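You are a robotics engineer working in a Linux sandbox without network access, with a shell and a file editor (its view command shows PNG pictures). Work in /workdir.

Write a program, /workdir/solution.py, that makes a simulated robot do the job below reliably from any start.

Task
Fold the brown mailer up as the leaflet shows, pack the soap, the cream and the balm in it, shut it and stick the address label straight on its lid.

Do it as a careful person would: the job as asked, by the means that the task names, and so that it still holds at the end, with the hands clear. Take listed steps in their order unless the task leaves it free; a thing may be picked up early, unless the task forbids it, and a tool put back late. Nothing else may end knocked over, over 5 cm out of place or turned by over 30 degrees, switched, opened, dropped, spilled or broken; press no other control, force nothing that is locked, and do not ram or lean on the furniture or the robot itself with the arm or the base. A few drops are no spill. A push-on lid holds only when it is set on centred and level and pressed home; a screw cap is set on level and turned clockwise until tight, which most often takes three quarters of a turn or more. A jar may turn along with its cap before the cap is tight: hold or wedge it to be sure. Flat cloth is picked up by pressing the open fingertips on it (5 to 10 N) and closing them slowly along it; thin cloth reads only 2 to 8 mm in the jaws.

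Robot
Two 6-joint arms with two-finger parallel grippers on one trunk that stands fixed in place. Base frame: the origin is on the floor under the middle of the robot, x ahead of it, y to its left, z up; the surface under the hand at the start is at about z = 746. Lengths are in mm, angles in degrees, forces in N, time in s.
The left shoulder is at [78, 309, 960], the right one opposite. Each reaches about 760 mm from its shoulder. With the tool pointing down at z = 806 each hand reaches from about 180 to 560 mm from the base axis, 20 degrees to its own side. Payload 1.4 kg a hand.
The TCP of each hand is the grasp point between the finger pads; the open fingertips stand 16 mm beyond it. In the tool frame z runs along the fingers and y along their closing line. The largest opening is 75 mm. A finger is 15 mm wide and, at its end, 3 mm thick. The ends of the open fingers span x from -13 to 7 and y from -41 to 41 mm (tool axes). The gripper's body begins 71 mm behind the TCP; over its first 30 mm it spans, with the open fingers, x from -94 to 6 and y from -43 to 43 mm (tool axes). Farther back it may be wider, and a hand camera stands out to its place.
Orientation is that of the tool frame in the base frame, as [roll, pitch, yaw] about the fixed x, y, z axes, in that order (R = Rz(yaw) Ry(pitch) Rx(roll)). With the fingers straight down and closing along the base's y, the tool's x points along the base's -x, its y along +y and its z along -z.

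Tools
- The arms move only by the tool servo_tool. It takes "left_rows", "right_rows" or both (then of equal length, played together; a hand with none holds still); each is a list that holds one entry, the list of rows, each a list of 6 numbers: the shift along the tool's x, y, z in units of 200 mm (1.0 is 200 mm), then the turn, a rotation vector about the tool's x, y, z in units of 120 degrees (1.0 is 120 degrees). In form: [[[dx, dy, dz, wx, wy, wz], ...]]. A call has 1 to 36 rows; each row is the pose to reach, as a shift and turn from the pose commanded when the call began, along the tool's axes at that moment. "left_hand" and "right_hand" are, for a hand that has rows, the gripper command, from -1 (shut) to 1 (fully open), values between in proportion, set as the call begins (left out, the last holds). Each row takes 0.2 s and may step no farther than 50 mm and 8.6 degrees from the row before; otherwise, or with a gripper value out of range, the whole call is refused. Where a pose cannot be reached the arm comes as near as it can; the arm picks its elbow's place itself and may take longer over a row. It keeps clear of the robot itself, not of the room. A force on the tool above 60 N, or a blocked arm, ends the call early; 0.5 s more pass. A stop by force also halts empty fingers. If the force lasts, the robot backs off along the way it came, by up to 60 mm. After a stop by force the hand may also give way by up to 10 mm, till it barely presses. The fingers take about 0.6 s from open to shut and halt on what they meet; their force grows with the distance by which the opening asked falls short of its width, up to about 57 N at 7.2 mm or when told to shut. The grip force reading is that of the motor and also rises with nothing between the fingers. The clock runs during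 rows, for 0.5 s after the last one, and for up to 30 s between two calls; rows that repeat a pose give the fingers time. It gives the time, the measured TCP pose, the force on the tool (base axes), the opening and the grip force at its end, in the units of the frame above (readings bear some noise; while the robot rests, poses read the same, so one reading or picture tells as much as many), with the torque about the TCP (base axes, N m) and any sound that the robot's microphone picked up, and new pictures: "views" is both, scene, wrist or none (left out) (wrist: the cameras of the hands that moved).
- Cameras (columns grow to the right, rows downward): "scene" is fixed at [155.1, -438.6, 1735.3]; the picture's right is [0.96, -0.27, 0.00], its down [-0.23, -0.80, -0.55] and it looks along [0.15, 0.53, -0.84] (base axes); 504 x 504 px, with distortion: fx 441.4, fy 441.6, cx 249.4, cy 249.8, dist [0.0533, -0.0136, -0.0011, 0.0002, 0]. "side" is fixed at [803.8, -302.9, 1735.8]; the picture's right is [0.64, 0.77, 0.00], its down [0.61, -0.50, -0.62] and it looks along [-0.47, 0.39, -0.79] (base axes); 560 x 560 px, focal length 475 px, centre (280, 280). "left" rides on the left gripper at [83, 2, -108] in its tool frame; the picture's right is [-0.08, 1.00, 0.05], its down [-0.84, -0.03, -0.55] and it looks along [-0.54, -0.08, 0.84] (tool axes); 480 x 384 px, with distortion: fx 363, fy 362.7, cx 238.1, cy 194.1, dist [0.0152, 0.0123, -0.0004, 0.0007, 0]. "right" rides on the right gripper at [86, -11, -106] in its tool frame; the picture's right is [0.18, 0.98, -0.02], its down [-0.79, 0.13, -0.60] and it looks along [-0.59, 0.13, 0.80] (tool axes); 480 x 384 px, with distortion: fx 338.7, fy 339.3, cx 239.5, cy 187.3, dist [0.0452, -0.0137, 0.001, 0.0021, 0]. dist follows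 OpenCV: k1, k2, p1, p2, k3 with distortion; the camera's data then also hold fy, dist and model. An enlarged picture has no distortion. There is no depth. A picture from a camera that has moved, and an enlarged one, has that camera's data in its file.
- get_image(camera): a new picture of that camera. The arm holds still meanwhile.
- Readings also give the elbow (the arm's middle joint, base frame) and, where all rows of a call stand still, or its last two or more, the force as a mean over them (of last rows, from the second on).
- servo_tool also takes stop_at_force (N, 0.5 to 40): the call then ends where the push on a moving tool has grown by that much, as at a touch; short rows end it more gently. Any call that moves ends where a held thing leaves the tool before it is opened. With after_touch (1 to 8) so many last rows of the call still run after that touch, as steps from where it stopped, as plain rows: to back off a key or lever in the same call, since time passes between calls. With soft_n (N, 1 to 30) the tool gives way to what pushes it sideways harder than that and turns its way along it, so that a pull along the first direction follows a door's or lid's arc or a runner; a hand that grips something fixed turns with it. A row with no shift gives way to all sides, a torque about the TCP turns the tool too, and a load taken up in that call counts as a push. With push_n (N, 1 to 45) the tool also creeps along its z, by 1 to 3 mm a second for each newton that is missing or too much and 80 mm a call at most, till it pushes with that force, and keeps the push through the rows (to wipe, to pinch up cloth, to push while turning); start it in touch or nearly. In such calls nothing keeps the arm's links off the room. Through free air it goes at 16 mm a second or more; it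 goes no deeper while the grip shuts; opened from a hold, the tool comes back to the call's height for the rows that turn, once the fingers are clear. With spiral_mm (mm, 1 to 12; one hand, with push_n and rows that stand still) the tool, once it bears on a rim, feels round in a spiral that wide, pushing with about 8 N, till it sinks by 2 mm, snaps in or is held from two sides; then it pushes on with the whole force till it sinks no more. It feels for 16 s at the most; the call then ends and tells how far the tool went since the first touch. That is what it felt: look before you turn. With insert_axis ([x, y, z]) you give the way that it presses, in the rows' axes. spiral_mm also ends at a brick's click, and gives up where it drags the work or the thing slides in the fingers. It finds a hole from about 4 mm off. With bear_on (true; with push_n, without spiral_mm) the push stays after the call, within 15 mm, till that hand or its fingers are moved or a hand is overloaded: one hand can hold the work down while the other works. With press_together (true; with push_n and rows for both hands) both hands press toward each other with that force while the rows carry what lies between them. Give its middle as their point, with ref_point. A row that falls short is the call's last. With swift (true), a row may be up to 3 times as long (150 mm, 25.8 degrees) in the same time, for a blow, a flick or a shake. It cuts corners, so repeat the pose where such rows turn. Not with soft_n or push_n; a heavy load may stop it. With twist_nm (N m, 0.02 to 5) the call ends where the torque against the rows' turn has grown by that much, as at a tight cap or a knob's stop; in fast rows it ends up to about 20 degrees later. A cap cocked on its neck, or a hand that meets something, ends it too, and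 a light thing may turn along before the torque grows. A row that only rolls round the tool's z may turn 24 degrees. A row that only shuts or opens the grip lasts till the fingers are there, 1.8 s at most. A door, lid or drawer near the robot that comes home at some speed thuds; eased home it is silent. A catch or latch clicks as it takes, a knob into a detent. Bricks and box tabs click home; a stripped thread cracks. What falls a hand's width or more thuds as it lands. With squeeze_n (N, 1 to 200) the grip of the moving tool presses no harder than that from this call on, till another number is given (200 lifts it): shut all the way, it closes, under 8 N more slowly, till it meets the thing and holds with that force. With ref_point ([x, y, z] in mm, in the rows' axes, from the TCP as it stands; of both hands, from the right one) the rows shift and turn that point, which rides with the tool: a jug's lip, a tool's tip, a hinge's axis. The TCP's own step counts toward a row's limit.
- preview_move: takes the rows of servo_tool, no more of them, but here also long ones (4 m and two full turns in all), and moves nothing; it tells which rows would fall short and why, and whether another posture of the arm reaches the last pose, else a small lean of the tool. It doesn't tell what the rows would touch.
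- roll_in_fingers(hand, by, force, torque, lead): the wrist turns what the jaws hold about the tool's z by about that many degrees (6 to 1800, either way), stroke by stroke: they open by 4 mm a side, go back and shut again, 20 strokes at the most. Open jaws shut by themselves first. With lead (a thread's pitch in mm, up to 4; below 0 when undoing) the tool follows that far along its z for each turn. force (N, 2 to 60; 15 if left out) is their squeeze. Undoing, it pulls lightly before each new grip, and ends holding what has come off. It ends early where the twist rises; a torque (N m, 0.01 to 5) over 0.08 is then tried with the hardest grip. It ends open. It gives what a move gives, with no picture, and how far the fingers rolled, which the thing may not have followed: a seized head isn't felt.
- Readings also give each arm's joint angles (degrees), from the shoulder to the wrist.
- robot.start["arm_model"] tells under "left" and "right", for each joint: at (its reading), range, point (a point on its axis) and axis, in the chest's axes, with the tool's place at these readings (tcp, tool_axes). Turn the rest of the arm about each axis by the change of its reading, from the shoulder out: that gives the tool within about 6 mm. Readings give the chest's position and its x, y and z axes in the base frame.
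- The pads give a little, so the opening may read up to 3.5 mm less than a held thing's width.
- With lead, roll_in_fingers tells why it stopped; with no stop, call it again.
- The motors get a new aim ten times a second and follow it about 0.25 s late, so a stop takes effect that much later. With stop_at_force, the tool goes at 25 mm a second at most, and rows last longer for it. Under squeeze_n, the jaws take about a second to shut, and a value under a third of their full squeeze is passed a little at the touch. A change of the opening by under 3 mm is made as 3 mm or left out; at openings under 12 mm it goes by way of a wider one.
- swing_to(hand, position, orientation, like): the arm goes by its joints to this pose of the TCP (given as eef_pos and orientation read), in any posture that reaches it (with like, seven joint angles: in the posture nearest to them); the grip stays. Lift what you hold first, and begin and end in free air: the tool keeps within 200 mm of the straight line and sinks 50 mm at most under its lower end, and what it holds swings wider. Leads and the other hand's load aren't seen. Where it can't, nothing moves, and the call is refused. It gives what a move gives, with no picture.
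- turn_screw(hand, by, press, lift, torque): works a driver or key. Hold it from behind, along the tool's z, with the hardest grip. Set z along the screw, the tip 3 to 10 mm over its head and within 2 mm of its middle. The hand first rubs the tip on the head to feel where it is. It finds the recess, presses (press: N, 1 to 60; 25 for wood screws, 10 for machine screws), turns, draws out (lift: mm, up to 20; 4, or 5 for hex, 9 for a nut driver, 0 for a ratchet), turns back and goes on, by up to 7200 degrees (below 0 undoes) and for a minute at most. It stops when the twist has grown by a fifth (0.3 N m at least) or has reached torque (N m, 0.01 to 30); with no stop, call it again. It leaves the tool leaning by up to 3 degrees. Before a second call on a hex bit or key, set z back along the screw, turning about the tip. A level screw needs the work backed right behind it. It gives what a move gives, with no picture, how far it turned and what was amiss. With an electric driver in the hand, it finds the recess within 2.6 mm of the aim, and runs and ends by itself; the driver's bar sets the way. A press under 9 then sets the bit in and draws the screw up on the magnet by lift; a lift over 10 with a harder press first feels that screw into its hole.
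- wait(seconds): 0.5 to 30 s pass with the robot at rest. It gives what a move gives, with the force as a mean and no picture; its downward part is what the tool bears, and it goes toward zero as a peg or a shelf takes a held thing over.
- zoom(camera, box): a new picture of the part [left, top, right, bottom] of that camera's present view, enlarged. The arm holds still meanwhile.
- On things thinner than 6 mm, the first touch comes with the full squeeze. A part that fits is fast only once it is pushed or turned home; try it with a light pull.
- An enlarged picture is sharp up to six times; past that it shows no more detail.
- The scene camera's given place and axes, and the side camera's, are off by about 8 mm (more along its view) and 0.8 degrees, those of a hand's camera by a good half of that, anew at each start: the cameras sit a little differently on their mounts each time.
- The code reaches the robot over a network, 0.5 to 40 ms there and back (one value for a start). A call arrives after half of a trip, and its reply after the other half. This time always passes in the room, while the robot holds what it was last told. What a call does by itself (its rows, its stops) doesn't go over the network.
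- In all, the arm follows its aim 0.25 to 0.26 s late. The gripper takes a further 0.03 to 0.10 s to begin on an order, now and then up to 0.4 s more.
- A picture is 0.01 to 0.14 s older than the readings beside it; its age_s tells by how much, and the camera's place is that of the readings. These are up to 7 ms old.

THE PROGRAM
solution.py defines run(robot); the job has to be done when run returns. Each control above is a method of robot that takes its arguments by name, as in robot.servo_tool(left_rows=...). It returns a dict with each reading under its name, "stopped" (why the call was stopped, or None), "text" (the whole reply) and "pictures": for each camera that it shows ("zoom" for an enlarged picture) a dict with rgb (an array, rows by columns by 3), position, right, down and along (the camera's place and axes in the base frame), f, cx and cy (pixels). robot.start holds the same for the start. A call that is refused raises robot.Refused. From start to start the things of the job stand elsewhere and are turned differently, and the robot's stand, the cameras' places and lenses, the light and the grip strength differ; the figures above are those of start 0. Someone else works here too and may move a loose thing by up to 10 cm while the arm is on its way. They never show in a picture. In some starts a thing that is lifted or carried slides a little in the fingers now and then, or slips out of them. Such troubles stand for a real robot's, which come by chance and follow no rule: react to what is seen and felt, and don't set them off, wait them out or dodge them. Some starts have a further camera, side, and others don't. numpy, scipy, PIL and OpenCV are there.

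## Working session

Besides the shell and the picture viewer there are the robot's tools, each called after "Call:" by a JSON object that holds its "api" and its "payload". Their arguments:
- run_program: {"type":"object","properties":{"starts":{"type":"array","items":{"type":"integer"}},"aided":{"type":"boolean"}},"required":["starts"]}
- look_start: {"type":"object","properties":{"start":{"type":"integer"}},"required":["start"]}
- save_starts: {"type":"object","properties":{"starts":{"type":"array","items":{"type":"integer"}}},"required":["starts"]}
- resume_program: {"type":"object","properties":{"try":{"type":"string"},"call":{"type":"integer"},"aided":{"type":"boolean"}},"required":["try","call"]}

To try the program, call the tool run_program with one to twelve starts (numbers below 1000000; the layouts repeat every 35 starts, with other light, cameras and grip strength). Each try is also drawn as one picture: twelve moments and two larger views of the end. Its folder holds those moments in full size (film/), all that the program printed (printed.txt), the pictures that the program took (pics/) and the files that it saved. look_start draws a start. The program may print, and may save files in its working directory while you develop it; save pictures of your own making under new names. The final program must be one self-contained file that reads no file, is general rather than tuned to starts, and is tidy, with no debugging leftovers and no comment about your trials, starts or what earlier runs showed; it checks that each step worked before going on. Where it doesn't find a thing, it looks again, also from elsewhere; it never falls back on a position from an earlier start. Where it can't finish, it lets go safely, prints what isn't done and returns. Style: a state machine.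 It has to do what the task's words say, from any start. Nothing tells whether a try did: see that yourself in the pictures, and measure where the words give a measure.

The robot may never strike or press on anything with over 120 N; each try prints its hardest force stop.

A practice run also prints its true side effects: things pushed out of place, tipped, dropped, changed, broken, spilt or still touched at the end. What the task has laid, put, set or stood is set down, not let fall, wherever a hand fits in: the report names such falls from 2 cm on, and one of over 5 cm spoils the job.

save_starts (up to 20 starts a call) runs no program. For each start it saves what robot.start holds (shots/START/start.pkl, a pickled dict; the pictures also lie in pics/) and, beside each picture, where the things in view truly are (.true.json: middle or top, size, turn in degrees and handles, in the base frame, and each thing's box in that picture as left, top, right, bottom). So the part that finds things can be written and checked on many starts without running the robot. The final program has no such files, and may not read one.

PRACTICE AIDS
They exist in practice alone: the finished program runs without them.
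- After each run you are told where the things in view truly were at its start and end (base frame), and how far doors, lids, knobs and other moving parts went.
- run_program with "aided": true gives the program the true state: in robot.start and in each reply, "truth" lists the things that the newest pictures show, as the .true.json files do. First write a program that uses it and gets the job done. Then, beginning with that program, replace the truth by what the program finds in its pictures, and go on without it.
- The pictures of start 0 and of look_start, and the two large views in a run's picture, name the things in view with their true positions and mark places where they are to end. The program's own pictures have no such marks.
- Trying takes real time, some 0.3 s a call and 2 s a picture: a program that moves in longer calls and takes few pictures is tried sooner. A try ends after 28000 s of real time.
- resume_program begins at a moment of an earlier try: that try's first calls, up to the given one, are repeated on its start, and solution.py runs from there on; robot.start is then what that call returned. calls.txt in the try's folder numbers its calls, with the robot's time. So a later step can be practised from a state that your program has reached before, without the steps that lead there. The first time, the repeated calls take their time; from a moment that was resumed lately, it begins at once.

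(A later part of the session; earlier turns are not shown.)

Call:
{"api": "run_program", "payload": {"starts": [262,263,264,265,266,267,268,269,270,271,272,273]}}

```text
start 262: the program ran to its end; ended at 1180 s after 605 calls; force stops 0; side effects: none; picture: runs/111_start262/film.png
truly, at the start (base frame, mm): brown mailer middle [466.0, -68.0, 758.0], turned -129.0 degrees; soap middle [497.0, 419.0, 772.0], turned 4.0 degrees; brown mailer inside top [469.0, -70.0, 759.0], turned -129.0 degrees; cream middle [483.0, 329.0, 772.0], turned -149.0 degrees; balm middle [473.0, 260.0, 771.0], turned -9.0 degrees; address label middle [401.0, -457.0, 832.0], turned -75.0 degrees; brown mailer right front ear middle [323.0, -107.0, 758.0], turned to -0.0 degrees (shut 90.0, open 0.0); brown mailer right wall top middle [363.0, -196.0, 758.0], turned to 0.0 degrees (shut 90.0, open 0.0); brown mailer right outer wall middle [384.0, -169.0, 758.0], turned to -0.0 degrees (shut 90.0, open 0.0); brown mailer right inner wall middle [341.0, -223.0, 758.0], turned to 0.0 degrees (shut 90.0, open 0.0); brown mailer front wall middle [398.0, -13.0, 758.0], turned to 0.0 degrees (shut 90.0, open 0.0); brown mailer right back ear middle [458.0, -216.0, 758.0], turned to 0.0 degrees (shut 90.0, open 0.0); brown mailer back wall middle [535.0, -123.0, 758.0], turned to -0.0 degrees (shut 90.0, open 0.0); brown mailer right lid wing middle [533.0, -264.0, 758.0], turned to 0.0 degrees (shut 90.0, open 0.0); brown mailer left front ear middle [474.0, 80.0, 758.0], turned to -0.0 degrees (shut 90.0, open 0.0); brown mailer left outer wall middle [548.0, 33.0, 758.0], turned to -0.0 degrees (shut 90.0, open 0.0)
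truly, at the end (base frame, mm): brown mailer middle [423.0, 8.0, 758.0], turned -64.0 degrees; soap middle [415.0, 5.0, 787.0], turned -60.0 degrees; brown mailer inside top [427.0, 10.0, 759.0], turned -64.0 degrees; cream middle [435.0, 15.0, 769.0], turned 117.0 degrees; balm middle [402.0, -3.0, 768.0], turned -63.0 degrees; address label middle [423.0, 9.0, 821.0], turned -64.0 degrees; label feeder middle [426.0, -450.0, 794.0], turned -75.0 degrees; teal t-shirt middle [368.0, -656.0, 793.0], its own corners (two of the hem, then the upper outer ends) [[359.0, -735.0, 758.0], [356.0, -661.0, 758.0], [466.0, -617.0, 758.0], [280.0, -700.0, 758.0]], the middle of its top edge [390.0, -574.0, 761.0], 19% lying open; order board middle [481.0, 339.0, 760.0], turned -3.0 degrees; right drawer of the table middle [425.0, -364.0, 662.0], slid to 50.5 (shut 0.0, open 310.0); brown mailer left wall top middle [382.0, 94.0, 822.0], turned to 81.9 degrees (shut 90.0, open 0.0); brown mailer left outer wall middle [380.0, 97.0, 790.0], turned to 89.6 degrees (shut 90.0, open 0.0); brown mailer left back ear middle [410.0, 107.0, 788.0], turned to 89.5 degrees (shut 90.0, open 0.0); brown mailer left inner wall middle [384.0, 91.0, 791.0], turned to 97.4 degrees (shut 90.0, open 0.0); brown mailer left front ear middle [353.0, 80.0, 788.0], turned to 89.5 degrees (shut 90.0, open 0.0); brown mailer left lid wing middle [387.0, 86.0, 795.0], turned to 93.3 degrees (shut 90.0, open 0.0)
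truly, parts that move: brown mailer right front ear turns from 90 (shut) to 0 (open) degrees: -0 at the start, -27.8 to 164.6 on the way, 89.5 at the end; brown mailer right wall top turns from 90 (shut) to 0 (open) degrees: 0 at the start, 0 to 98.6 on the way, 80.5 at the end; brown mailer right outer wall turns from 90 (shut) to 0 (open) degrees: -0 at the start, -0 to 90.6 on the way, 89.6 at the end; brown mailer right inner wall turns from 90 (shut) to 0 (open) degrees: 0 at the start, -0.3 to 110.5 on the way, 98.7 at the end; brown mailer front wall turns from 90 (shut) to 0 (open) degrees: 0 at the start, 0 to 148.1 on the way, 89.2 at the end; brown mailer right back ear turns from 90 (shut) to 0 (open) degrees: 0 at the start, -40.1 to 164.4 on the way, 89.5 at the end; brown mailer back wall turns from 90 (shut) to 0 (open) degrees: -0 at the start, -0.3 to 150.9 on the way, 91.2 at the end; brown mailer right lid wing turns from 90 (shut) to 0 (open) degrees: 0 at the start, 0 to 164.8 on the way, 95.7 at the end
pick soap: the soap has been moved
The mailer is packed, shut and labelled.

start 263: the program ran to its end; ended at 1096 s after 561 calls; force stops 0; side effects: order balm broken; picture: runs/111_start263/film.png
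truly, at the start (base frame, mm): brown mailer middle [459.0, 63.0, 750.0], turned -119.0 degrees; soap middle [468.0, 531.0, 763.0], turned 107.0 degrees; brown mailer inside top [462.0, 61.0, 751.0], turned -119.0 degrees; cream middle [485.0, 451.0, 764.0], turned -150.0 degrees; balm middle [529.0, 373.0, 764.0], turned 99.0 degrees; address label middle [392.0, -375.0, 823.0], turned -119.0 degrees; brown mailer right front ear middle [324.0, 1.0, 750.0], turned to -0.0 degrees (shut 90.0, open 0.0); brown mailer right wall top middle [378.0, -81.0, 750.0], turned to 0.0 degrees (shut 90.0, open 0.0); brown mailer right inner wall middle [361.0, -111.0, 750.0], turned to 0.0 degrees (shut 90.0, open 0.0); brown mailer right outer wall middle [395.0, -51.0, 750.0], turned to -0.0 degrees (shut 90.0, open 0.0); brown mailer front wall middle [382.0, 106.0, 750.0], turned to 0.0 degrees (shut 90.0, open 0.0); brown mailer right back ear middle [475.0, -84.0, 750.0], turned to 0.0 degrees (shut 90.0, open 0.0); brown mailer back wall middle [535.0, 19.0, 750.0], turned to -0.0 degrees (shut 90.0, open 0.0); brown mailer left front ear middle [442.0, 210.0, 750.0], turned to -0.0 degrees (shut 90.0, open 0.0); brown mailer right lid wing middle [557.0, -119.0, 750.0], turned to 0.0 degrees (shut 90.0, open 0.0); brown mailer left outer wall middle [522.0, 176.0, 750.0], turned to -0.0 degrees (shut 90.0, open 0.0)
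truly, at the end (base frame, mm): brown mailer middle [417.0, 12.0, 750.0], turned -89.0 degrees; soap middle [405.0, 15.0, 779.0], turned -90.0 degrees; brown mailer inside top [421.0, 12.0, 751.0], turned -89.0 degrees; cream middle [437.0, 18.0, 760.0], turned 89.0 degrees; balm middle [393.0, 17.0, 761.0], turned 89.0 degrees; address label middle [414.0, 13.0, 814.0], turned -88.0 degrees; label feeder middle [415.0, -388.0, 786.0], turned -119.0 degrees; teal t-shirt middle [347.0, -591.0, 785.0], its own corners (two of the hem, then the upper outer ends) [[344.0, -670.0, 750.0], [335.0, -596.0, 749.0], [442.0, -544.0, 749.0], [263.0, -642.0, 749.0]], the middle of its top edge [363.0, -507.0, 753.0], 19% lying open; order board middle [506.0, 453.0, 751.0], turned 11.0 degrees; right drawer of the table middle [432.0, -297.0, 653.0], slid to 0.0 (shut 0.0, open 310.0); washcloth middle [557.0, -558.0, 770.0], its own corners [[545.0, -606.0, 751.0], [619.0, -520.0, 751.0], [523.0, -536.0, 787.0], [462.0, -625.0, 751.0]], 28% lying open; brown mailer left wall top middle [415.0, 107.0, 813.0], turned to 81.2 degrees (shut 90.0, open 0.0); left drawer of the table middle [448.0, 303.0, 653.0], slid to 0.0 (shut 0.0, open 310.0); brown mailer left front ear middle [383.0, 107.0, 780.0], turned to 89.5 degrees (shut 90.0, open 0.0); brown mailer left outer wall middle [414.0, 111.0, 781.0], turned to 89.6 degrees (shut 90.0, open 0.0); brown mailer right wall top middle [419.0, -83.0, 813.0], turned to 82.2 degrees (shut 90.0, open 0.0)
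truly, parts that move: brown mailer right front ear turns from 90 (shut) to 0 (open) degrees: -0 at the start, -23 to 158.7 on the way, 89.5 at the end; brown mailer right wall top turns from 90 (shut) to 0 (open) degrees: 0 at the start, -0.3 to 98.6 on the way, 82.2 at the end; brown mailer right inner wall turns from 90 (shut) to 0 (open) degrees: 0 at the start, -0.1 to 105.4 on the way, 97.1 at the end; brown mailer right outer wall turns from 90 (shut) to 0 (open) degrees: -0 at the start, -0.3 to 90.5 on the way, 89.6 at the end; brown mailer front wall turns from 90 (shut) to 0 (open) degrees: 0 at the start, 0 to 146.5 on the way, 89.6 at the end; brown mailer right back ear turns from 90 (shut) to 0 (open) degrees: 0 at the start, -29.4 to 160.5 on the way, 89.5 at the end; brown mailer back wall turns from 90 (shut) to 0 (open) degrees: -0 at the start, -0.3 to 149 on the way, 90.8 at the end; brown mailer left front ear turns from 90 (shut) to 0 (open) degrees: -0 at the start, -9 to 164.1 on the way, 89.5 at the end
The mailer is packed, shut and labelled.

start 264: the program ran to its end; ended at 1127 s after 573 calls; force stops 0; side effects: none; picture: runs/111_start264/film.png
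truly, at the start (base frame, mm): brown mailer middle [391.0, 2.0, 749.0], turned -143.0 degrees; soap middle [422.0, 281.0, 762.0], turned 15.0 degrees; brown mailer inside top [393.0, -1.0, 750.0], turned -143.0 degrees; cream middle [493.0, 302.0, 762.0], turned 94.0 degrees; balm middle [561.0, 362.0, 762.0], turned 8.0 degrees; address label middle [329.0, -423.0, 822.0], turned -86.0 degrees; label feeder middle [355.0, -422.0, 785.0], turned -86.0 degrees; teal t-shirt middle [309.0, -652.0, 784.0], its own corners (two of the hem, then the upper outer ends) [[307.0, -732.0, 749.0], [297.0, -658.0, 749.0], [403.0, -605.0, 748.0], [226.0, -705.0, 748.0]], the middle of its top edge [323.0, -569.0, 752.0], 19% lying open; brown mailer right lid wing middle [408.0, -204.0, 749.0], turned to 0.0 degrees (shut 90.0, open 0.0); brown mailer right back ear middle [347.0, -139.0, 749.0], turned to 0.0 degrees (shut 90.0, open 0.0); washcloth middle [518.0, -617.0, 769.0], its own corners [[507.0, -664.0, 750.0], [579.0, -577.0, 750.0], [484.0, -595.0, 787.0], [424.0, -685.0, 750.0]], 28% lying open; brown mailer right inner wall middle [232.0, -118.0, 749.0], turned to 0.0 degrees (shut 90.0, open 0.0); brown mailer right wall top middle [259.0, -97.0, 749.0], turned to 0.0 degrees (shut 90.0, open 0.0); order board middle [493.0, 328.0, 750.0], turned 123.0 degrees; brown mailer tuck flap middle [546.0, -203.0, 749.0], turned to -0.0 degrees (shut 90.0, open 0.0); brown mailer right outer wall middle [287.0, -76.0, 749.0], turned to -0.0 degrees (shut 90.0, open 0.0)
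truly, at the end (base frame, mm): brown mailer middle [426.0, 25.0, 749.0], turned -63.0 degrees; soap middle [419.0, 19.0, 778.0], turned -63.0 degrees; brown mailer inside top [430.0, 26.0, 750.0], turned -63.0 degrees; cream middle [437.0, 35.0, 760.0], turned 114.0 degrees; balm middle [406.0, 15.0, 759.0], turned -64.0 degrees; address label middle [425.0, 24.0, 812.0], turned -63.0 degrees; label feeder middle [355.0, -422.0, 785.0], turned -86.0 degrees; teal t-shirt middle [309.0, -652.0, 784.0], its own corners (two of the hem, then the upper outer ends) [[307.0, -732.0, 749.0], [297.0, -658.0, 749.0], [403.0, -605.0, 748.0], [226.0, -705.0, 748.0]], the middle of its top edge [323.0, -569.0, 752.0], 19% lying open; order board middle [492.0, 328.0, 750.0], turned 123.0 degrees; left drawer of the table middle [344.0, 244.0, 652.0], slid to 51.3 (shut 0.0, open 310.0); brown mailer left wall top middle [383.0, 109.0, 812.0], turned to 81.0 degrees (shut 90.0, open 0.0); washcloth middle [518.0, -617.0, 769.0], its own corners [[507.0, -664.0, 750.0], [579.0, -577.0, 750.0], [484.0, -595.0, 787.0], [424.0, -685.0, 750.0]], 28% lying open; brown mailer left outer wall middle [382.0, 112.0, 781.0], turned to 89.6 degrees (shut 90.0, open 0.0); brown mailer left back ear middle [411.0, 123.0, 779.0], turned to 89.5 degrees (shut 90.0, open 0.0); brown mailer left inner wall middle [385.0, 106.0, 782.0], turned to 98.3 degrees (shut 90.0, open 0.0); brown mailer left front ear middle [355.0, 95.0, 779.0], turned to 89.5 degrees (shut 90.0, open 0.0)
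truly, parts that move: brown mailer right lid wing turns from 90 (shut) to 0 (open) degrees: 0 at the start, 0 to 153.6 on the way, 89.1 at the end; brown mailer right back ear turns from 90 (shut) to 0 (open) degrees: 0 at the start, -33 to 161.1 on the way, 89.5 at the end; brown mailer right inner wall turns from 90 (shut) to 0 (open) degrees: 0 at the start, -0.3 to 110 on the way, 98.1 at the end; brown mailer right wall top turns from 90 (shut) to 0 (open) degrees: 0 at the start, 0 to 99 on the way, 81.2 at the end; brown mailer tuck flap turns from 90 (shut) to 0 (open) degrees: -0 at the start, -2.3 to 108.7 on the way, 88.1 at the end; brown mailer right outer wall turns from 90 (shut) to 0 (open) degrees: -0 at the start, -0 to 90.5 on the way, 89.6 at the end; left drawer of the table slides from 0 (shut) to 310 (open) mm: 51.3 at the start, 51.3 to 51.3 on the way, 51.3 at the end; brown mailer back wall turns from 90 (shut) to 0 (open) degrees: -0 at the start, -1.4 to 149.8 on the way, 91 at the end
The mailer is packed, shut and labelled.

start 265: the program ran to its end; ended at 1164 s after 598 calls; force stops 0; side effects: none; picture: runs/111_start265/film.png
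truly, at the start (base frame, mm): brown mailer middle [331.0, 84.0, 757.0], turned -127.0 degrees; soap middle [469.0, 439.0, 770.0], turned -121.0 degrees; brown mailer inside top [334.0, 82.0, 759.0], turned -127.0 degrees; cream middle [494.0, 528.0, 770.0], turned 170.0 degrees; balm middle [528.0, 571.0, 771.0], turned -15.0 degrees; address label middle [313.0, -273.0, 831.0], turned -101.0 degrees; brown mailer right outer wall middle [254.0, -20.0, 757.0], turned to -0.0 degrees (shut 90.0, open 0.0); brown mailer right wall top middle [233.0, -48.0, 757.0], turned to 0.0 degrees (shut 90.0, open 0.0); brown mailer right front ear middle [190.0, 39.0, 757.0], turned to -0.0 degrees (shut 90.0, open 0.0); brown mailer right back ear middle [329.0, -64.0, 757.0], turned to 0.0 degrees (shut 90.0, open 0.0); brown mailer right inner wall middle [213.0, -76.0, 757.0], turned to 0.0 degrees (shut 90.0, open 0.0); brown mailer front wall middle [261.0, 136.0, 757.0], turned to 0.0 degrees (shut 90.0, open 0.0); brown mailer back wall middle [402.0, 32.0, 757.0], turned to -0.0 degrees (shut 90.0, open 0.0); brown mailer right lid wing middle [406.0, -109.0, 757.0], turned to 0.0 degrees (shut 90.0, open 0.0); brown mailer lid middle [471.0, -20.0, 757.0], turned to -0.0 degrees (shut 90.0, open 0.0); brown mailer left front ear middle [333.0, 232.0, 757.0], turned to -0.0 degrees (shut 90.0, open 0.0)
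truly, at the end (base frame, mm): brown mailer middle [408.0, 17.0, 757.0], turned -76.0 degrees; soap middle [402.0, 16.0, 787.0], turned 104.0 degrees; cream middle [426.0, 21.0, 768.0], turned 103.0 degrees; balm middle [387.0, 13.0, 769.0], turned -77.0 degrees; address label middle [408.0, 16.0, 821.0], turned -75.0 degrees; teal t-shirt middle [284.0, -513.0, 793.0], its own corners (two of the hem, then the upper outer ends) [[277.0, -592.0, 758.0], [272.0, -518.0, 757.0], [381.0, -472.0, 757.0], [197.0, -559.0, 757.0]], the middle of its top edge [304.0, -431.0, 761.0], 19% lying open; label feeder middle [339.0, -278.0, 793.0], turned -101.0 degrees; washcloth middle [496.0, -493.0, 778.0], its own corners [[480.0, -540.0, 759.0], [559.0, -459.0, 759.0], [463.0, -469.0, 795.0], [397.0, -554.0, 759.0]], 28% lying open; order board middle [516.0, 517.0, 759.0], turned 164.0 degrees; left drawer of the table middle [437.0, 373.0, 661.0], slid to 0.0 (shut 0.0, open 310.0); brown mailer left wall top middle [384.0, 109.0, 821.0], turned to 80.4 degrees (shut 90.0, open 0.0); brown mailer left outer wall middle [383.0, 112.0, 789.0], turned to 89.6 degrees (shut 90.0, open 0.0); brown mailer left front ear middle [354.0, 101.0, 788.0], turned to 89.5 degrees (shut 90.0, open 0.0); brown mailer left inner wall middle [385.0, 105.0, 791.0], turned to 98.9 degrees (shut 90.0, open 0.0); brown mailer left lid wing middle [388.0, 99.0, 795.0], turned to 95.2 degrees (shut 90.0, open 0.0); brown mailer right wall top middle [431.0, -75.0, 821.0], turned to 81.9 degrees (shut 90.0, open 0.0)
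truly, parts that move: brown mailer right outer wall turns from 90 (shut) to 0 (open) degrees: -0 at the start, -0.1 to 90.5 on the way, 89.6 at the end; brown mailer right wall top turns from 90 (shut) to 0 (open) degrees: 0 at the start, -0.4 to 98.4 on the way, 81.9 at the end; brown mailer right front ear turns from 90 (shut) to 0 (open) degrees: -0 at the start, -34.9 to 160.3 on the way, 89.5 at the end; brown mailer right back ear turns from 90 (shut) to 0 (open) degrees: 0 at the start, -45.9 to 161.3 on the way, 89.5 at the end; brown mailer right inner wall turns from 90 (shut) to 0 (open) degrees: 0 at the start, 0 to 105.5 on the way, 97.4 at the end; brown mailer front wall turns from 90 (shut) to 0 (open) degrees: 0 at the start, 0 to 150.2 on the way, 89.7 at the end; brown mailer back wall turns from 90 (shut) to 0 (open) degrees: -0 at the start, -0.3 to 152.8 on the way, 90.8 at the end; brown mailer right lid wing turns from 90 (shut) to 0 (open) degrees: 0 at the start, 0 to 157.9 on the way, 91.8 at the end
The mailer is packed, shut and labelled.

start 266: the program ran to its end; ended at 1157 s after 596 calls; force stops 0; side effects: none; picture: runs/111_start266/film.png
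truly, at the start (base frame, mm): brown mailer middle [341.0, -44.0, 749.0], turned -73.0 degrees; soap middle [438.0, 287.0, 762.0], turned -42.0 degrees; brown mailer inside top [344.0, -43.0, 751.0], turned -73.0 degrees; cream middle [535.0, 329.0, 762.0], turned 165.0 degrees; balm middle [588.0, 405.0, 762.0], turned -63.0 degrees; address label middle [322.0, -402.0, 823.0], turned -94.0 degrees; brown mailer front wall middle [257.0, -70.0, 749.0], turned to 0.0 degrees (shut 90.0, open 0.0); brown mailer right front ear middle [293.0, -184.0, 749.0], turned to -0.0 degrees (shut 90.0, open 0.0); brown mailer left front ear middle [223.0, 45.0, 749.0], turned to -0.0 degrees (shut 90.0, open 0.0); brown mailer right outer wall middle [378.0, -169.0, 749.0], turned to -0.0 degrees (shut 90.0, open 0.0); brown mailer left outer wall middle [303.0, 80.0, 749.0], turned to -0.0 degrees (shut 90.0, open 0.0); brown mailer back wall middle [425.0, -19.0, 749.0], turned to -0.0 degrees (shut 90.0, open 0.0); brown mailer right wall top middle [389.0, -202.0, 749.0], turned to 0.0 degrees (shut 90.0, open 0.0); brown mailer left wall top middle [293.0, 113.0, 749.0], turned to 0.0 degrees (shut 90.0, open 0.0); brown mailer right back ear middle [458.0, -134.0, 749.0], turned to 0.0 degrees (shut 90.0, open 0.0); brown mailer left back ear middle [389.0, 95.0, 749.0], turned to 0.0 degrees (shut 90.0, open 0.0)
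truly, at the end (base frame, mm): brown mailer middle [420.0, 10.0, 749.0], turned -74.0 degrees; soap middle [406.0, 7.0, 777.0], turned -76.0 degrees; brown mailer inside top [424.0, 11.0, 751.0], turned -74.0 degrees; cream middle [431.0, 9.0, 759.0], turned 106.0 degrees; balm middle [396.0, 3.0, 760.0], turned -75.0 degrees; address label middle [421.0, 10.0, 812.0], turned -74.0 degrees; label feeder middle [348.0, -404.0, 785.0], turned -94.0 degrees; teal t-shirt middle [266.0, -641.0, 785.0], its own corners (two of the hem, then the upper outer ends) [[257.0, -720.0, 749.0], [254.0, -646.0, 749.0], [363.0, -602.0, 749.0], [178.0, -687.0, 749.0]], the middle of its top edge [287.0, -559.0, 752.0], 19% lying open; right drawer of the table middle [311.0, -348.0, 653.0], slid to 60.1 (shut 0.0, open 310.0); order board middle [523.0, 345.0, 750.0], turned 118.0 degrees; washcloth middle [478.0, -624.0, 769.0], its own corners [[462.0, -671.0, 750.0], [542.0, -590.0, 750.0], [445.0, -600.0, 787.0], [378.0, -684.0, 750.0]], 28% lying open; left drawer of the table middle [369.0, 249.0, 653.0], slid to 61.6 (shut 0.0, open 310.0); brown mailer left wall top middle [394.0, 101.0, 813.0], turned to 80.2 degrees (shut 90.0, open 0.0); brown mailer left outer wall middle [393.0, 104.0, 781.0], turned to 89.6 degrees (shut 90.0, open 0.0); brown mailer left inner wall middle [395.0, 98.0, 782.0], turned to 99.1 degrees (shut 90.0, open 0.0); brown mailer left back ear middle [424.0, 110.0, 779.0], turned to 89.5 degrees (shut 90.0, open 0.0)
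truly, parts that move: brown mailer front wall turns from 90 (shut) to 0 (open) degrees: 0 at the start, 0 to 148.6 on the way, 89.1 at the end; brown mailer right front ear turns from 90 (shut) to 0 (open) degrees: -0 at the start, -27.9 to 158.9 on the way, 89.5 at the end; brown mailer left front ear turns from 90 (shut) to 0 (open) degrees: -0 at the start, -27.9 to 164.5 on the way, 89.5 at the end; brown mailer right outer wall turns from 90 (shut) to 0 (open) degrees: -0 at the start, -0.2 to 90.5 on the way, 89.6 at the end; brown mailer left outer wall turns from 90 (shut) to 0 (open) degrees: -0 at the start, -0 to 90.6 on the way, 89.6 at the end; brown mailer back wall turns from 90 (shut) to 0 (open) degrees: -0 at the start, -0.3 to 149.6 on the way, 91 at the end; brown mailer right wall top turns from 90 (shut) to 0 (open) degrees: 0 at the start, 0 to 98.5 on the way, 81.5 at the end; brown mailer left wall top turns from 90 (shut) to 0 (open) degrees: 0 at the start, 0 to 98.2 on the way, 80.2 at the end
The mailer is packed, shut and labelled.

start 267: the program ran to its end; ended at 1110 s after 589 calls; force stops 0; side effects: none; picture: runs/111_start267/film.png
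truly, at the start (base frame, mm): brown mailer middle [307.0, 145.0, 753.0], turned -85.0 degrees; soap middle [463.0, 547.0, 767.0], turned -66.0 degrees; brown mailer inside top [311.0, 145.0, 755.0], turned -85.0 degrees; cream middle [391.0, 556.0, 766.0], turned -60.0 degrees; balm middle [290.0, 540.0, 766.0], turned 140.0 degrees; address label middle [404.0, -263.0, 827.0], turned -83.0 degrees; brown mailer right front ear middle [230.0, 18.0, 753.0], turned to -0.0 degrees (shut 90.0, open 0.0); brown mailer left wall top middle [294.0, 309.0, 753.0], turned to 0.0 degrees (shut 90.0, open 0.0); brown mailer right outer wall middle [317.0, 15.0, 753.0], turned to -0.0 degrees (shut 90.0, open 0.0); brown mailer left outer wall middle [296.0, 275.0, 753.0], turned to -0.0 degrees (shut 90.0, open 0.0); brown mailer left inner wall middle [291.0, 343.0, 753.0], turned to 0.0 degrees (shut 90.0, open 0.0); brown mailer left front ear middle [211.0, 258.0, 753.0], turned to -0.0 degrees (shut 90.0, open 0.0); brown mailer right wall top middle [320.0, -19.0, 753.0], turned to 0.0 degrees (shut 90.0, open 0.0); brown mailer front wall middle [219.0, 138.0, 753.0], turned to -0.0 degrees (shut 90.0, open 0.0); brown mailer right inner wall middle [323.0, -54.0, 753.0], turned to 0.0 degrees (shut 90.0, open 0.0); brown mailer right back ear middle [403.0, 32.0, 753.0], turned to 0.0 degrees (shut 90.0, open 0.0)
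truly, at the end (base frame, mm): brown mailer middle [409.0, 20.0, 753.0], turned -91.0 degrees; soap middle [406.0, 21.0, 782.0], turned 89.0 degrees; brown mailer inside top [413.0, 20.0, 755.0], turned -91.0 degrees; cream middle [430.0, 20.0, 763.0], turned 90.0 degrees; balm middle [391.0, 20.0, 763.0], turned 89.0 degrees; address label middle [411.0, 20.0, 816.0], turned -91.0 degrees; teal t-shirt middle [400.0, -482.0, 789.0], its own corners (two of the hem, then the upper outer ends) [[406.0, -561.0, 753.0], [389.0, -489.0, 753.0], [488.0, -424.0, 753.0], [322.0, -542.0, 753.0]], the middle of its top edge [405.0, -397.0, 757.0], 19% lying open; order board middle [376.0, 549.0, 755.0], turned -98.0 degrees; label feeder middle [430.0, -259.0, 789.0], turned -83.0 degrees; left drawer of the table middle [349.0, 414.0, 657.0], slid to 45.2 (shut 0.0, open 310.0); brown mailer left wall top middle [410.0, 115.0, 817.0], turned to 80.5 degrees (shut 90.0, open 0.0); brown mailer left front ear middle [379.0, 115.0, 784.0], turned to 89.5 degrees (shut 90.0, open 0.0); brown mailer left outer wall middle [410.0, 118.0, 785.0], turned to 89.6 degrees (shut 90.0, open 0.0); brown mailer left inner wall middle [410.0, 111.0, 786.0], turned to 98.8 degrees (shut 90.0, open 0.0); brown mailer left lid wing middle [411.0, 106.0, 791.0], turned to 92.9 degrees (shut 90.0, open 0.0); washcloth middle [604.0, -424.0, 773.0], its own corners [[598.0, -473.0, 755.0], [661.0, -379.0, 755.0], [568.0, -407.0, 791.0], [518.0, -502.0, 754.0]], 28% lying open
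truly, parts that move: brown mailer right front ear turns from 90 (shut) to 0 (open) degrees: -0 at the start, -39.5 to 165.6 on the way, 89.5 at the end; brown mailer left wall top turns from 90 (shut) to 0 (open) degrees: 0 at the start, 0 to 99.1 on the way, 80.5 at the end; brown mailer right outer wall turns from 90 (shut) to 0 (open) degrees: -0 at the start, -0 to 90.6 on the way, 89.7 at the end; brown mailer left outer wall turns from 90 (shut) to 0 (open) degrees: -0 at the start, -0 to 90.6 on the way, 89.6 at the end; brown mailer left inner wall turns from 90 (shut) to 0 (open) degrees: 0 at the start, 0 to 110.3 on the way, 98.8 at the end; brown mailer left front ear turns from 90 (shut) to 0 (open) degrees: -0 at the start, -39.5 to 164.3 on the way, 89.5 at the end; brown mailer right wall top turns from 90 (shut) to 0 (open) degrees: 0 at the start, 0 to 98.4 on the way, 79.1 at the end; brown mailer front wall turns from 90 (shut) to 0 (open) degrees: -0 at the start, -0.2 to 151.2 on the way, 89.4 at the end
pick soap: the soap has been moved
The mailer is packed, shut and labelled.

start 268: the program ran to its end; ended at 1071 s after 551 calls; force stops 0; side effects: none; picture: runs/111_start268/film.png
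truly, at the start (base frame, mm): brown mailer middle [470.0, 108.0, 751.0], turned -85.0 degrees; soap middle [582.0, 460.0, 764.0], turned -132.0 degrees; brown mailer inside top [474.0, 109.0, 752.0], turned -85.0 degrees; cream middle [521.0, 486.0, 765.0], turned -133.0 degrees; balm middle [431.0, 503.0, 764.0], turned 114.0 degrees; address label middle [487.0, -317.0, 824.0], turned -119.0 degrees; brown mailer right front ear middle [393.0, -18.0, 751.0], turned to -0.0 degrees (shut 90.0, open 0.0); brown mailer front wall middle [382.0, 101.0, 751.0], turned to 0.0 degrees (shut 90.0, open 0.0); brown mailer right outer wall middle [480.0, -21.0, 751.0], turned to -0.0 degrees (shut 90.0, open 0.0); brown mailer right wall top middle [483.0, -56.0, 751.0], turned to 0.0 degrees (shut 90.0, open 0.0); brown mailer right inner wall middle [486.0, -90.0, 751.0], turned to 0.0 degrees (shut 90.0, open 0.0); brown mailer left front ear middle [373.0, 221.0, 751.0], turned to -0.0 degrees (shut 90.0, open 0.0); brown mailer right back ear middle [566.0, -4.0, 751.0], turned to 0.0 degrees (shut 90.0, open 0.0); brown mailer left outer wall middle [459.0, 238.0, 751.0], turned to -0.0 degrees (shut 90.0, open 0.0); brown mailer back wall middle [557.0, 115.0, 751.0], turned to -0.0 degrees (shut 90.0, open 0.0); brown mailer left wall top middle [456.0, 273.0, 751.0], turned to 0.0 degrees (shut 90.0, open 0.0)
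truly, at the end (base frame, mm): brown mailer middle [405.0, 13.0, 751.0], turned -92.0 degrees; soap middle [395.0, 16.0, 779.0], turned 91.0 degrees; brown mailer inside top [409.0, 13.0, 752.0], turned -92.0 degrees; cream middle [424.0, 14.0, 762.0], turned 86.0 degrees; balm middle [381.0, 20.0, 761.0], turned 89.0 degrees; address label middle [403.0, 13.0, 814.0], turned -91.0 degrees; teal t-shirt middle [494.0, -522.0, 786.0], its own corners (two of the hem, then the upper outer ends) [[500.0, -601.0, 751.0], [482.0, -529.0, 751.0], [582.0, -465.0, 750.0], [416.0, -583.0, 750.0]], the middle of its top edge [499.0, -438.0, 754.0], 19% lying open; label feeder middle [509.0, -329.0, 787.0], turned -119.0 degrees; order board middle [499.0, 490.0, 752.0], turned -110.0 degrees; left drawer of the table middle [455.0, 374.0, 654.0], slid to 30.7 (shut 0.0, open 310.0); brown mailer left wall top middle [408.0, 108.0, 814.0], turned to 81.5 degrees (shut 90.0, open 0.0); brown mailer left front ear middle [376.0, 109.0, 781.0], turned to 89.5 degrees (shut 90.0, open 0.0); brown mailer left outer wall middle [408.0, 111.0, 782.0], turned to 89.6 degrees (shut 90.0, open 0.0); brown mailer right wall top middle [402.0, -82.0, 814.0], turned to 81.3 degrees (shut 90.0, open 0.0); brown mailer left inner wall middle [408.0, 104.0, 784.0], turned to 97.8 degrees (shut 90.0, open 0.0); brown mailer left lid wing middle [409.0, 97.0, 789.0], turned to 96.0 degrees (shut 90.0, open 0.0)
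truly, parts that move: brown mailer right front ear turns from 90 (shut) to 0 (open) degrees: -0 at the start, -23.5 to 166.1 on the way, 89.7 at the end; brown mailer front wall turns from 90 (shut) to 0 (open) degrees: 0 at the start, -0.2 to 146.8 on the way, 89.4 at the end; brown mailer right outer wall turns from 90 (shut) to 0 (open) degrees: -0 at the start, -0.4 to 90.5 on the way, 89.6 at the end; brown mailer right wall top turns from 90 (shut) to 0 (open) degrees: 0 at the start, -0.1 to 98.3 on the way, 81.3 at the end; brown mailer right inner wall turns from 90 (shut) to 0 (open) degrees: 0 at the start, 0 to 108.1 on the way, 98 at the end; brown mailer left front ear turns from 90 (shut) to 0 (open) degrees: -0 at the start, -8.8 to 164.2 on the way, 89.5 at the end; brown mailer right back ear turns from 90 (shut) to 0 (open) degrees: 0 at the start, -26.3 to 157.9 on the way, 89.5 at the end; brown mailer left outer wall turns from 90 (shut) to 0 (open) degrees: -0 at the start, -0 to 90.6 on the way, 89.6 at the end
The mailer is packed, shut and labelled.

start 269: the program ran to its end; ended at 1168 s after 594 calls; force stops 0; side effects: none; picture: runs/111_start269/film.png
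truly, at the start (base frame, mm): brown mailer middle [356.0, -119.0, 743.0], turned -46.0 degrees; soap middle [374.0, 442.0, 756.0], turned -84.0 degrees; brown mailer inside top [359.0, -116.0, 744.0], turned -46.0 degrees; cream middle [379.0, 361.0, 757.0], turned -174.0 degrees; balm middle [352.0, 305.0, 756.0], turned -15.0 degrees; address label middle [350.0, -440.0, 816.0], turned -94.0 degrees; brown mailer left lid wing middle [404.0, 82.0, 743.0], turned to 0.0 degrees (shut 90.0, open 0.0); brown mailer front wall middle [294.0, -180.0, 743.0], turned to 0.0 degrees (shut 90.0, open 0.0); brown mailer left outer wall middle [266.0, -26.0, 743.0], turned to -0.0 degrees (shut 90.0, open 0.0); brown mailer left front ear middle [211.0, -94.0, 743.0], turned to -0.0 degrees (shut 90.0, open 0.0); brown mailer back wall middle [420.0, -57.0, 743.0], turned to -0.0 degrees (shut 90.0, open 0.0); brown mailer left back ear middle [335.0, 28.0, 743.0], turned to 0.0 degrees (shut 90.0, open 0.0); brown mailer left wall top middle [241.0, -1.0, 743.0], turned to 0.0 degrees (shut 90.0, open 0.0); brown mailer left inner wall middle [217.0, 24.0, 743.0], turned to 0.0 degrees (shut 90.0, open 0.0); brown mailer right outer wall middle [447.0, -212.0, 743.0], turned to -0.0 degrees (shut 90.0, open 0.0); order board middle [366.0, 381.0, 744.0], turned 0.0 degrees
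truly, at the end (base frame, mm): brown mailer middle [411.0, 15.0, 743.0], turned -62.0 degrees; soap middle [412.0, 14.0, 772.0], turned 120.0 degrees; brown mailer inside top [414.0, 17.0, 744.0], turned -62.0 degrees; cream middle [435.0, 25.0, 754.0], turned 119.0 degrees; balm middle [404.0, 2.0, 753.0], turned -60.0 degrees; address label middle [410.0, 16.0, 806.0], turned -61.0 degrees; label feeder middle [376.0, -442.0, 779.0], turned -94.0 degrees; order board middle [367.0, 382.0, 744.0], turned 0.0 degrees; teal t-shirt middle [322.0, -632.0, 778.0], its own corners (two of the hem, then the upper outer ends) [[320.0, -711.0, 743.0], [311.0, -638.0, 743.0], [417.0, -585.0, 742.0], [238.0, -684.0, 742.0]], the middle of its top edge [337.0, -548.0, 746.0], 19% lying open; washcloth middle [532.0, -599.0, 763.0], its own corners [[520.0, -646.0, 744.0], [594.0, -560.0, 744.0], [498.0, -577.0, 781.0], [437.0, -666.0, 744.0]], 28% lying open; brown mailer left wall top middle [366.0, 99.0, 806.0], turned to 79.5 degrees (shut 90.0, open 0.0); left drawer of the table middle [382.0, 263.0, 646.0], slid to 38.3 (shut 0.0, open 310.0); brown mailer left outer wall middle [364.0, 102.0, 775.0], turned to 89.7 degrees (shut 90.0, open 0.0); brown mailer left back ear middle [393.0, 113.0, 772.0], turned to 89.5 degrees (shut 90.0, open 0.0); brown mailer left inner wall middle [368.0, 95.0, 776.0], turned to 99.8 degrees (shut 90.0, open 0.0); brown mailer left lid wing middle [371.0, 91.0, 780.0], turned to 93.5 degrees (shut 90.0, open 0.0)
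truly, parts that move: brown mailer left lid wing turns from 90 (shut) to 0 (open) degrees: 0 at the start, 0 to 163.6 on the way, 93.5 at the end; brown mailer front wall turns from 90 (shut) to 0 (open) degrees: 0 at the start, -0.3 to 151.4 on the way, 89.4 at the end; brown mailer left outer wall turns from 90 (shut) to 0 (open) degrees: -0 at the start, -0 to 90.6 on the way, 89.7 at the end; brown mailer left front ear turns from 90 (shut) to 0 (open) degrees: -0 at the start, -40 to 164.6 on the way, 89.7 at the end; brown mailer back wall turns from 90 (shut) to 0 (open) degrees: -0 at the start, -0.3 to 151.1 on the way, 91 at the end; brown mailer left back ear turns from 90 (shut) to 0 (open) degrees: 0 at the start, -39.9 to 161.5 on the way, 89.5 at the end; brown mailer left wall top turns from 90 (shut) to 0 (open) degrees: 0 at the start, 0 to 98.9 on the way, 79.5 at the end; brown mailer left inner wall turns from 90 (shut) to 0 (open) degrees: 0 at the start, 0 to 110.3 on the way, 99.8 at the end
The mailer is packed, shut and labelled.

start 270: the program ran to its end; ended at 1100 s after 566 calls; force stops 0; side effects: none; picture: runs/111_start270/film.png
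truly, at the start (base frame, mm): brown mailer middle [366.0, 105.0, 761.0], turned -78.0 degrees; soap middle [369.0, 621.0, 775.0], turned -95.0 degrees; brown mailer inside top [370.0, 106.0, 763.0], turned -78.0 degrees; cream middle [355.0, 535.0, 776.0], turned 166.0 degrees; balm middle [380.0, 452.0, 775.0], turned 118.0 degrees; address label middle [403.0, -281.0, 835.0], turned -72.0 degrees; label feeder middle [428.0, -273.0, 797.0], turned -72.0 degrees; teal t-shirt middle [384.0, -490.0, 797.0], its own corners (two of the hem, then the upper outer ends) [[387.0, -569.0, 762.0], [372.0, -497.0, 761.0], [474.0, -436.0, 761.0], [304.0, -548.0, 761.0]], the middle of its top edge [392.0, -406.0, 765.0], 19% lying open; order board middle [376.0, 524.0, 763.0], turned -6.0 degrees; brown mailer right inner wall middle [408.0, -89.0, 761.0], turned to 0.0 degrees (shut 90.0, open 0.0); washcloth middle [590.0, -441.0, 782.0], its own corners [[582.0, -489.0, 763.0], [649.0, -398.0, 763.0], [555.0, -422.0, 799.0], [501.0, -515.0, 763.0]], 28% lying open; right drawer of the table middle [445.0, -190.0, 665.0], slid to 0.0 (shut 0.0, open 310.0); brown mailer right wall top middle [400.0, -56.0, 761.0], turned to 0.0 degrees (shut 90.0, open 0.0); brown mailer right front ear middle [306.0, -30.0, 761.0], turned to -0.0 degrees (shut 90.0, open 0.0); brown mailer left inner wall middle [325.0, 300.0, 761.0], turned to 0.0 degrees (shut 90.0, open 0.0); brown mailer right outer wall middle [393.0, -22.0, 761.0], turned to -0.0 degrees (shut 90.0, open 0.0)
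truly, at the end (base frame, mm): brown mailer middle [402.0, 11.0, 761.0], turned -91.0 degrees; soap middle [397.0, 10.0, 790.0], turned 90.0 degrees; brown mailer inside top [406.0, 11.0, 763.0], turned -91.0 degrees; cream middle [420.0, 11.0, 772.0], turned 89.0 degrees; balm middle [381.0, 16.0, 771.0], turned 89.0 degrees; address label middle [403.0, 9.0, 825.0], turned -90.0 degrees; teal t-shirt middle [384.0, -490.0, 797.0], its own corners (two of the hem, then the upper outer ends) [[387.0, -569.0, 762.0], [372.0, -497.0, 761.0], [474.0, -436.0, 761.0], [304.0, -548.0, 761.0]], the middle of its top edge [392.0, -406.0, 765.0], 19% lying open; order board middle [376.0, 524.0, 763.0], turned -6.0 degrees; label feeder middle [428.0, -273.0, 797.0], turned -72.0 degrees; left drawer of the table middle [413.0, 409.0, 665.0], slid to 0.0 (shut 0.0, open 310.0); brown mailer left wall top middle [404.0, 107.0, 825.0], turned to 85.4 degrees (shut 90.0, open 0.0); brown mailer left front ear middle [372.0, 107.0, 792.0], turned to 89.5 degrees (shut 90.0, open 0.0); washcloth middle [590.0, -441.0, 782.0], its own corners [[582.0, -489.0, 763.0], [649.0, -398.0, 763.0], [555.0, -422.0, 799.0], [501.0, -515.0, 763.0]], 28% lying open; brown mailer left outer wall middle [404.0, 110.0, 793.0], turned to 89.6 degrees (shut 90.0, open 0.0); brown mailer left inner wall middle [404.0, 103.0, 794.0], turned to 93.9 degrees (shut 90.0, open 0.0); brown mailer left lid wing middle [405.0, 96.0, 799.0], turned to 96.7 degrees (shut 90.0, open 0.0)
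truly, parts that move: brown mailer right inner wall turns from 90 (shut) to 0 (open) degrees: 0 at the start, 0 to 102.9 on the way, 95.3 at the end; right drawer of the table slides from 0 (shut) to 310 (open) mm: 0 at the start, 0 to 0 on the way, 0 at the end; brown mailer right wall top turns from 90 (shut) to 0 (open) degrees: 0 at the start, -0.3 to 98.9 on the way, 84 at the end; brown mailer right front ear turns from 90 (shut) to 0 (open) degrees: -0 at the start, -48.8 to 164.7 on the way, 89.5 at the end; brown mailer left inner wall turns from 90 (shut) to 0 (open) degrees: 0 at the start, -0.5 to 102.5 on the way, 93.9 at the end; brown mailer right outer wall turns from 90 (shut) to 0 (open) degrees: -0 at the start, -0.3 to 90.6 on the way, 89.6 at the end; brown mailer left wall top turns from 90 (shut) to 0 (open) degrees: 0 at the start, -0.6 to 98.6 on the way, 85.4 at the end; brown mailer left outer wall turns from 90 (shut) to 0 (open) degrees: -0 at the start, -0 to 90.6 on the way, 89.6 at the end
The mailer is packed, shut and labelled.

start 271: the program ran to its end; ended at 1170 s after 605 calls; force stops 0; side effects: none; picture: runs/111_start271/film.png
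truly, at the start (base frame, mm): brown mailer middle [393.0, 29.0, 744.0], turned -81.0 degrees; soap middle [544.0, 525.0, 757.0], turned -110.0 degrees; brown mailer inside top [397.0, 30.0, 745.0], turned -81.0 degrees; cream middle [483.0, 458.0, 757.0], turned -48.0 degrees; balm middle [401.0, 429.0, 756.0], turned 111.0 degrees; address label middle [399.0, -298.0, 817.0], turned -86.0 degrees; label feeder middle [425.0, -296.0, 780.0], turned -86.0 degrees; teal t-shirt middle [355.0, -536.0, 779.0], its own corners (two of the hem, then the upper outer ends) [[355.0, -615.0, 744.0], [343.0, -542.0, 744.0], [448.0, -486.0, 743.0], [272.0, -590.0, 743.0]], the middle of its top edge [367.0, -452.0, 747.0], 19% lying open; brown mailer right inner wall middle [425.0, -167.0, 744.0], turned to 0.0 degrees (shut 90.0, open 0.0); brown mailer right wall top middle [419.0, -133.0, 744.0], turned to 0.0 degrees (shut 90.0, open 0.0); washcloth middle [564.0, -496.0, 764.0], its own corners [[553.0, -544.0, 745.0], [624.0, -456.0, 745.0], [529.0, -475.0, 782.0], [471.0, -566.0, 745.0]], 28% lying open; right drawer of the table middle [379.0, -239.0, 647.0], slid to 50.2 (shut 0.0, open 310.0); brown mailer right front ear middle [327.0, -103.0, 744.0], turned to -0.0 degrees (shut 90.0, open 0.0); brown mailer right outer wall middle [414.0, -99.0, 744.0], turned to -0.0 degrees (shut 90.0, open 0.0); brown mailer right back ear middle [498.0, -75.0, 744.0], turned to 0.0 degrees (shut 90.0, open 0.0); order board middle [486.0, 464.0, 745.0], turned -57.0 degrees
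truly, at the end (base frame, mm): brown mailer middle [424.0, 11.0, 744.0], turned -90.0 degrees; soap middle [420.0, 11.0, 774.0], turned 91.0 degrees; brown mailer inside top [428.0, 11.0, 745.0], turned -90.0 degrees; cream middle [438.0, 15.0, 755.0], turned -90.0 degrees; balm middle [402.0, 12.0, 754.0], turned 90.0 degrees; address label middle [430.0, 11.0, 806.0], turned -90.0 degrees; teal t-shirt middle [355.0, -536.0, 779.0], its own corners (two of the hem, then the upper outer ends) [[355.0, -615.0, 744.0], [343.0, -542.0, 744.0], [448.0, -486.0, 743.0], [272.0, -590.0, 743.0]], the middle of its top edge [367.0, -452.0, 747.0], 19% lying open; label feeder middle [425.0, -296.0, 780.0], turned -86.0 degrees; order board middle [486.0, 464.0, 745.0], turned -57.0 degrees; washcloth middle [564.0, -496.0, 764.0], its own corners [[553.0, -544.0, 745.0], [624.0, -456.0, 745.0], [529.0, -475.0, 782.0], [471.0, -566.0, 745.0]], 28% lying open; right drawer of the table middle [379.0, -239.0, 647.0], slid to 50.2 (shut 0.0, open 310.0); brown mailer left wall top middle [425.0, 106.0, 808.0], turned to 78.9 degrees (shut 90.0, open 0.0); brown mailer left front ear middle [393.0, 106.0, 774.0], turned to 89.5 degrees (shut 90.0, open 0.0); brown mailer right wall top middle [423.0, -84.0, 807.0], turned to 79.6 degrees (shut 90.0, open 0.0); brown mailer right front ear middle [391.0, -84.0, 774.0], turned to 89.5 degrees (shut 90.0, open 0.0); brown mailer left outer wall middle [425.0, 110.0, 776.0], turned to 89.7 degrees (shut 90.0, open 0.0)
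truly, parts that move: brown mailer right inner wall turns from 90 (shut) to 0 (open) degrees: 0 at the start, 0 to 110.8 on the way, 99.6 at the end; brown mailer right wall top turns from 90 (shut) to 0 (open) degrees: 0 at the start, 0 to 98.8 on the way, 79.6 at the end; right drawer of the table slides from 0 (shut) to 310 (open) mm: 50.2 at the start, 50.2 to 50.2 on the way, 50.2 at the end; brown mailer right front ear turns from 90 (shut) to 0 (open) degrees: -0 at the start, -29.6 to 166.4 on the way, 89.5 at the end; brown mailer right outer wall turns from 90 (shut) to 0 (open) degrees: -0 at the start, -0.5 to 90.5 on the way, 89.7 at the end; brown mailer right back ear turns from 90 (shut) to 0 (open) degrees: 0 at the start, -38.2 to 161.2 on the way, 89.5 at the end; brown mailer left inner wall turns from 90 (shut) to 0 (open) degrees: 0 at the start, 0 to 110.3 on the way, 100.3 at the end; brown mailer left wall top turns from 90 (shut) to 0 (open) degrees: 0 at the start, 0 to 90.2 on the way, 78.9 at the end
The mailer is packed, shut and labelled.

start 272: the program ran to its end; ended at 1104 s after 562 calls; force stops 0; side effects: none; picture: runs/111_start272/film.png
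truly, at the start (base frame, mm): brown mailer middle [423.0, -87.0, 748.0], turned -86.0 degrees; soap middle [331.0, 353.0, 761.0], turned 37.0 degrees; brown mailer inside top [427.0, -87.0, 749.0], turned -86.0 degrees; cream middle [439.0, 334.0, 761.0], turned -46.0 degrees; balm middle [511.0, 340.0, 761.0], turned 161.0 degrees; address label middle [427.0, -403.0, 821.0], turned -107.0 degrees; brown mailer left inner wall middle [408.0, 111.0, 748.0], turned to 0.0 degrees (shut 90.0, open 0.0); brown mailer left wall top middle [411.0, 77.0, 748.0], turned to 0.0 degrees (shut 90.0, open 0.0); brown mailer left outer wall middle [413.0, 42.0, 748.0], turned to -0.0 degrees (shut 90.0, open 0.0); brown mailer left front ear middle [328.0, 26.0, 748.0], turned to -0.0 degrees (shut 90.0, open 0.0); label feeder middle [452.0, -410.0, 784.0], turned -107.0 degrees; order board middle [424.0, 346.0, 749.0], turned 98.0 degrees; brown mailer left back ear middle [501.0, 39.0, 748.0], turned to 0.0 degrees (shut 90.0, open 0.0); left drawer of the table middle [391.0, 237.0, 651.0], slid to 33.4 (shut 0.0, open 310.0); teal t-shirt middle [386.0, -660.0, 783.0], its own corners (two of the hem, then the upper outer ends) [[388.0, -739.0, 748.0], [374.0, -667.0, 748.0], [477.0, -607.0, 747.0], [305.0, -717.0, 747.0]], the middle of its top edge [395.0, -576.0, 751.0], 19% lying open; brown mailer right inner wall middle [438.0, -286.0, 748.0], turned to 0.0 degrees (shut 90.0, open 0.0)
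truly, at the end (base frame, mm): brown mailer middle [420.0, 5.0, 748.0], turned -91.0 degrees; soap middle [412.0, 2.0, 776.0], turned -90.0 degrees; brown mailer inside top [424.0, 5.0, 749.0], turned -91.0 degrees; cream middle [435.0, 6.0, 758.0], turned -91.0 degrees; balm middle [397.0, 5.0, 758.0], turned 90.0 degrees; address label middle [423.0, 4.0, 810.0], turned -90.0 degrees; label feeder middle [452.0, -410.0, 784.0], turned -107.0 degrees; order board middle [424.0, 346.0, 749.0], turned 98.0 degrees; teal t-shirt middle [386.0, -660.0, 783.0], its own corners (two of the hem, then the upper outer ends) [[388.0, -739.0, 748.0], [374.0, -667.0, 748.0], [477.0, -607.0, 747.0], [305.0, -717.0, 747.0]], the middle of its top edge [395.0, -576.0, 751.0], 19% lying open; right drawer of the table middle [393.0, -363.0, 651.0], slid to 56.9 (shut 0.0, open 310.0); left drawer of the table middle [391.0, 237.0, 651.0], slid to 33.4 (shut 0.0, open 310.0); brown mailer left wall top middle [422.0, 100.0, 811.0], turned to 81.2 degrees (shut 90.0, open 0.0); brown mailer right wall top middle [419.0, -91.0, 811.0], turned to 81.5 degrees (shut 90.0, open 0.0); brown mailer left front ear middle [390.0, 100.0, 778.0], turned to 89.5 degrees (shut 90.0, open 0.0); brown mailer right front ear middle [388.0, -90.0, 778.0], turned to 89.5 degrees (shut 90.0, open 0.0); brown mailer left outer wall middle [422.0, 103.0, 779.0], turned to 89.6 degrees (shut 90.0, open 0.0)
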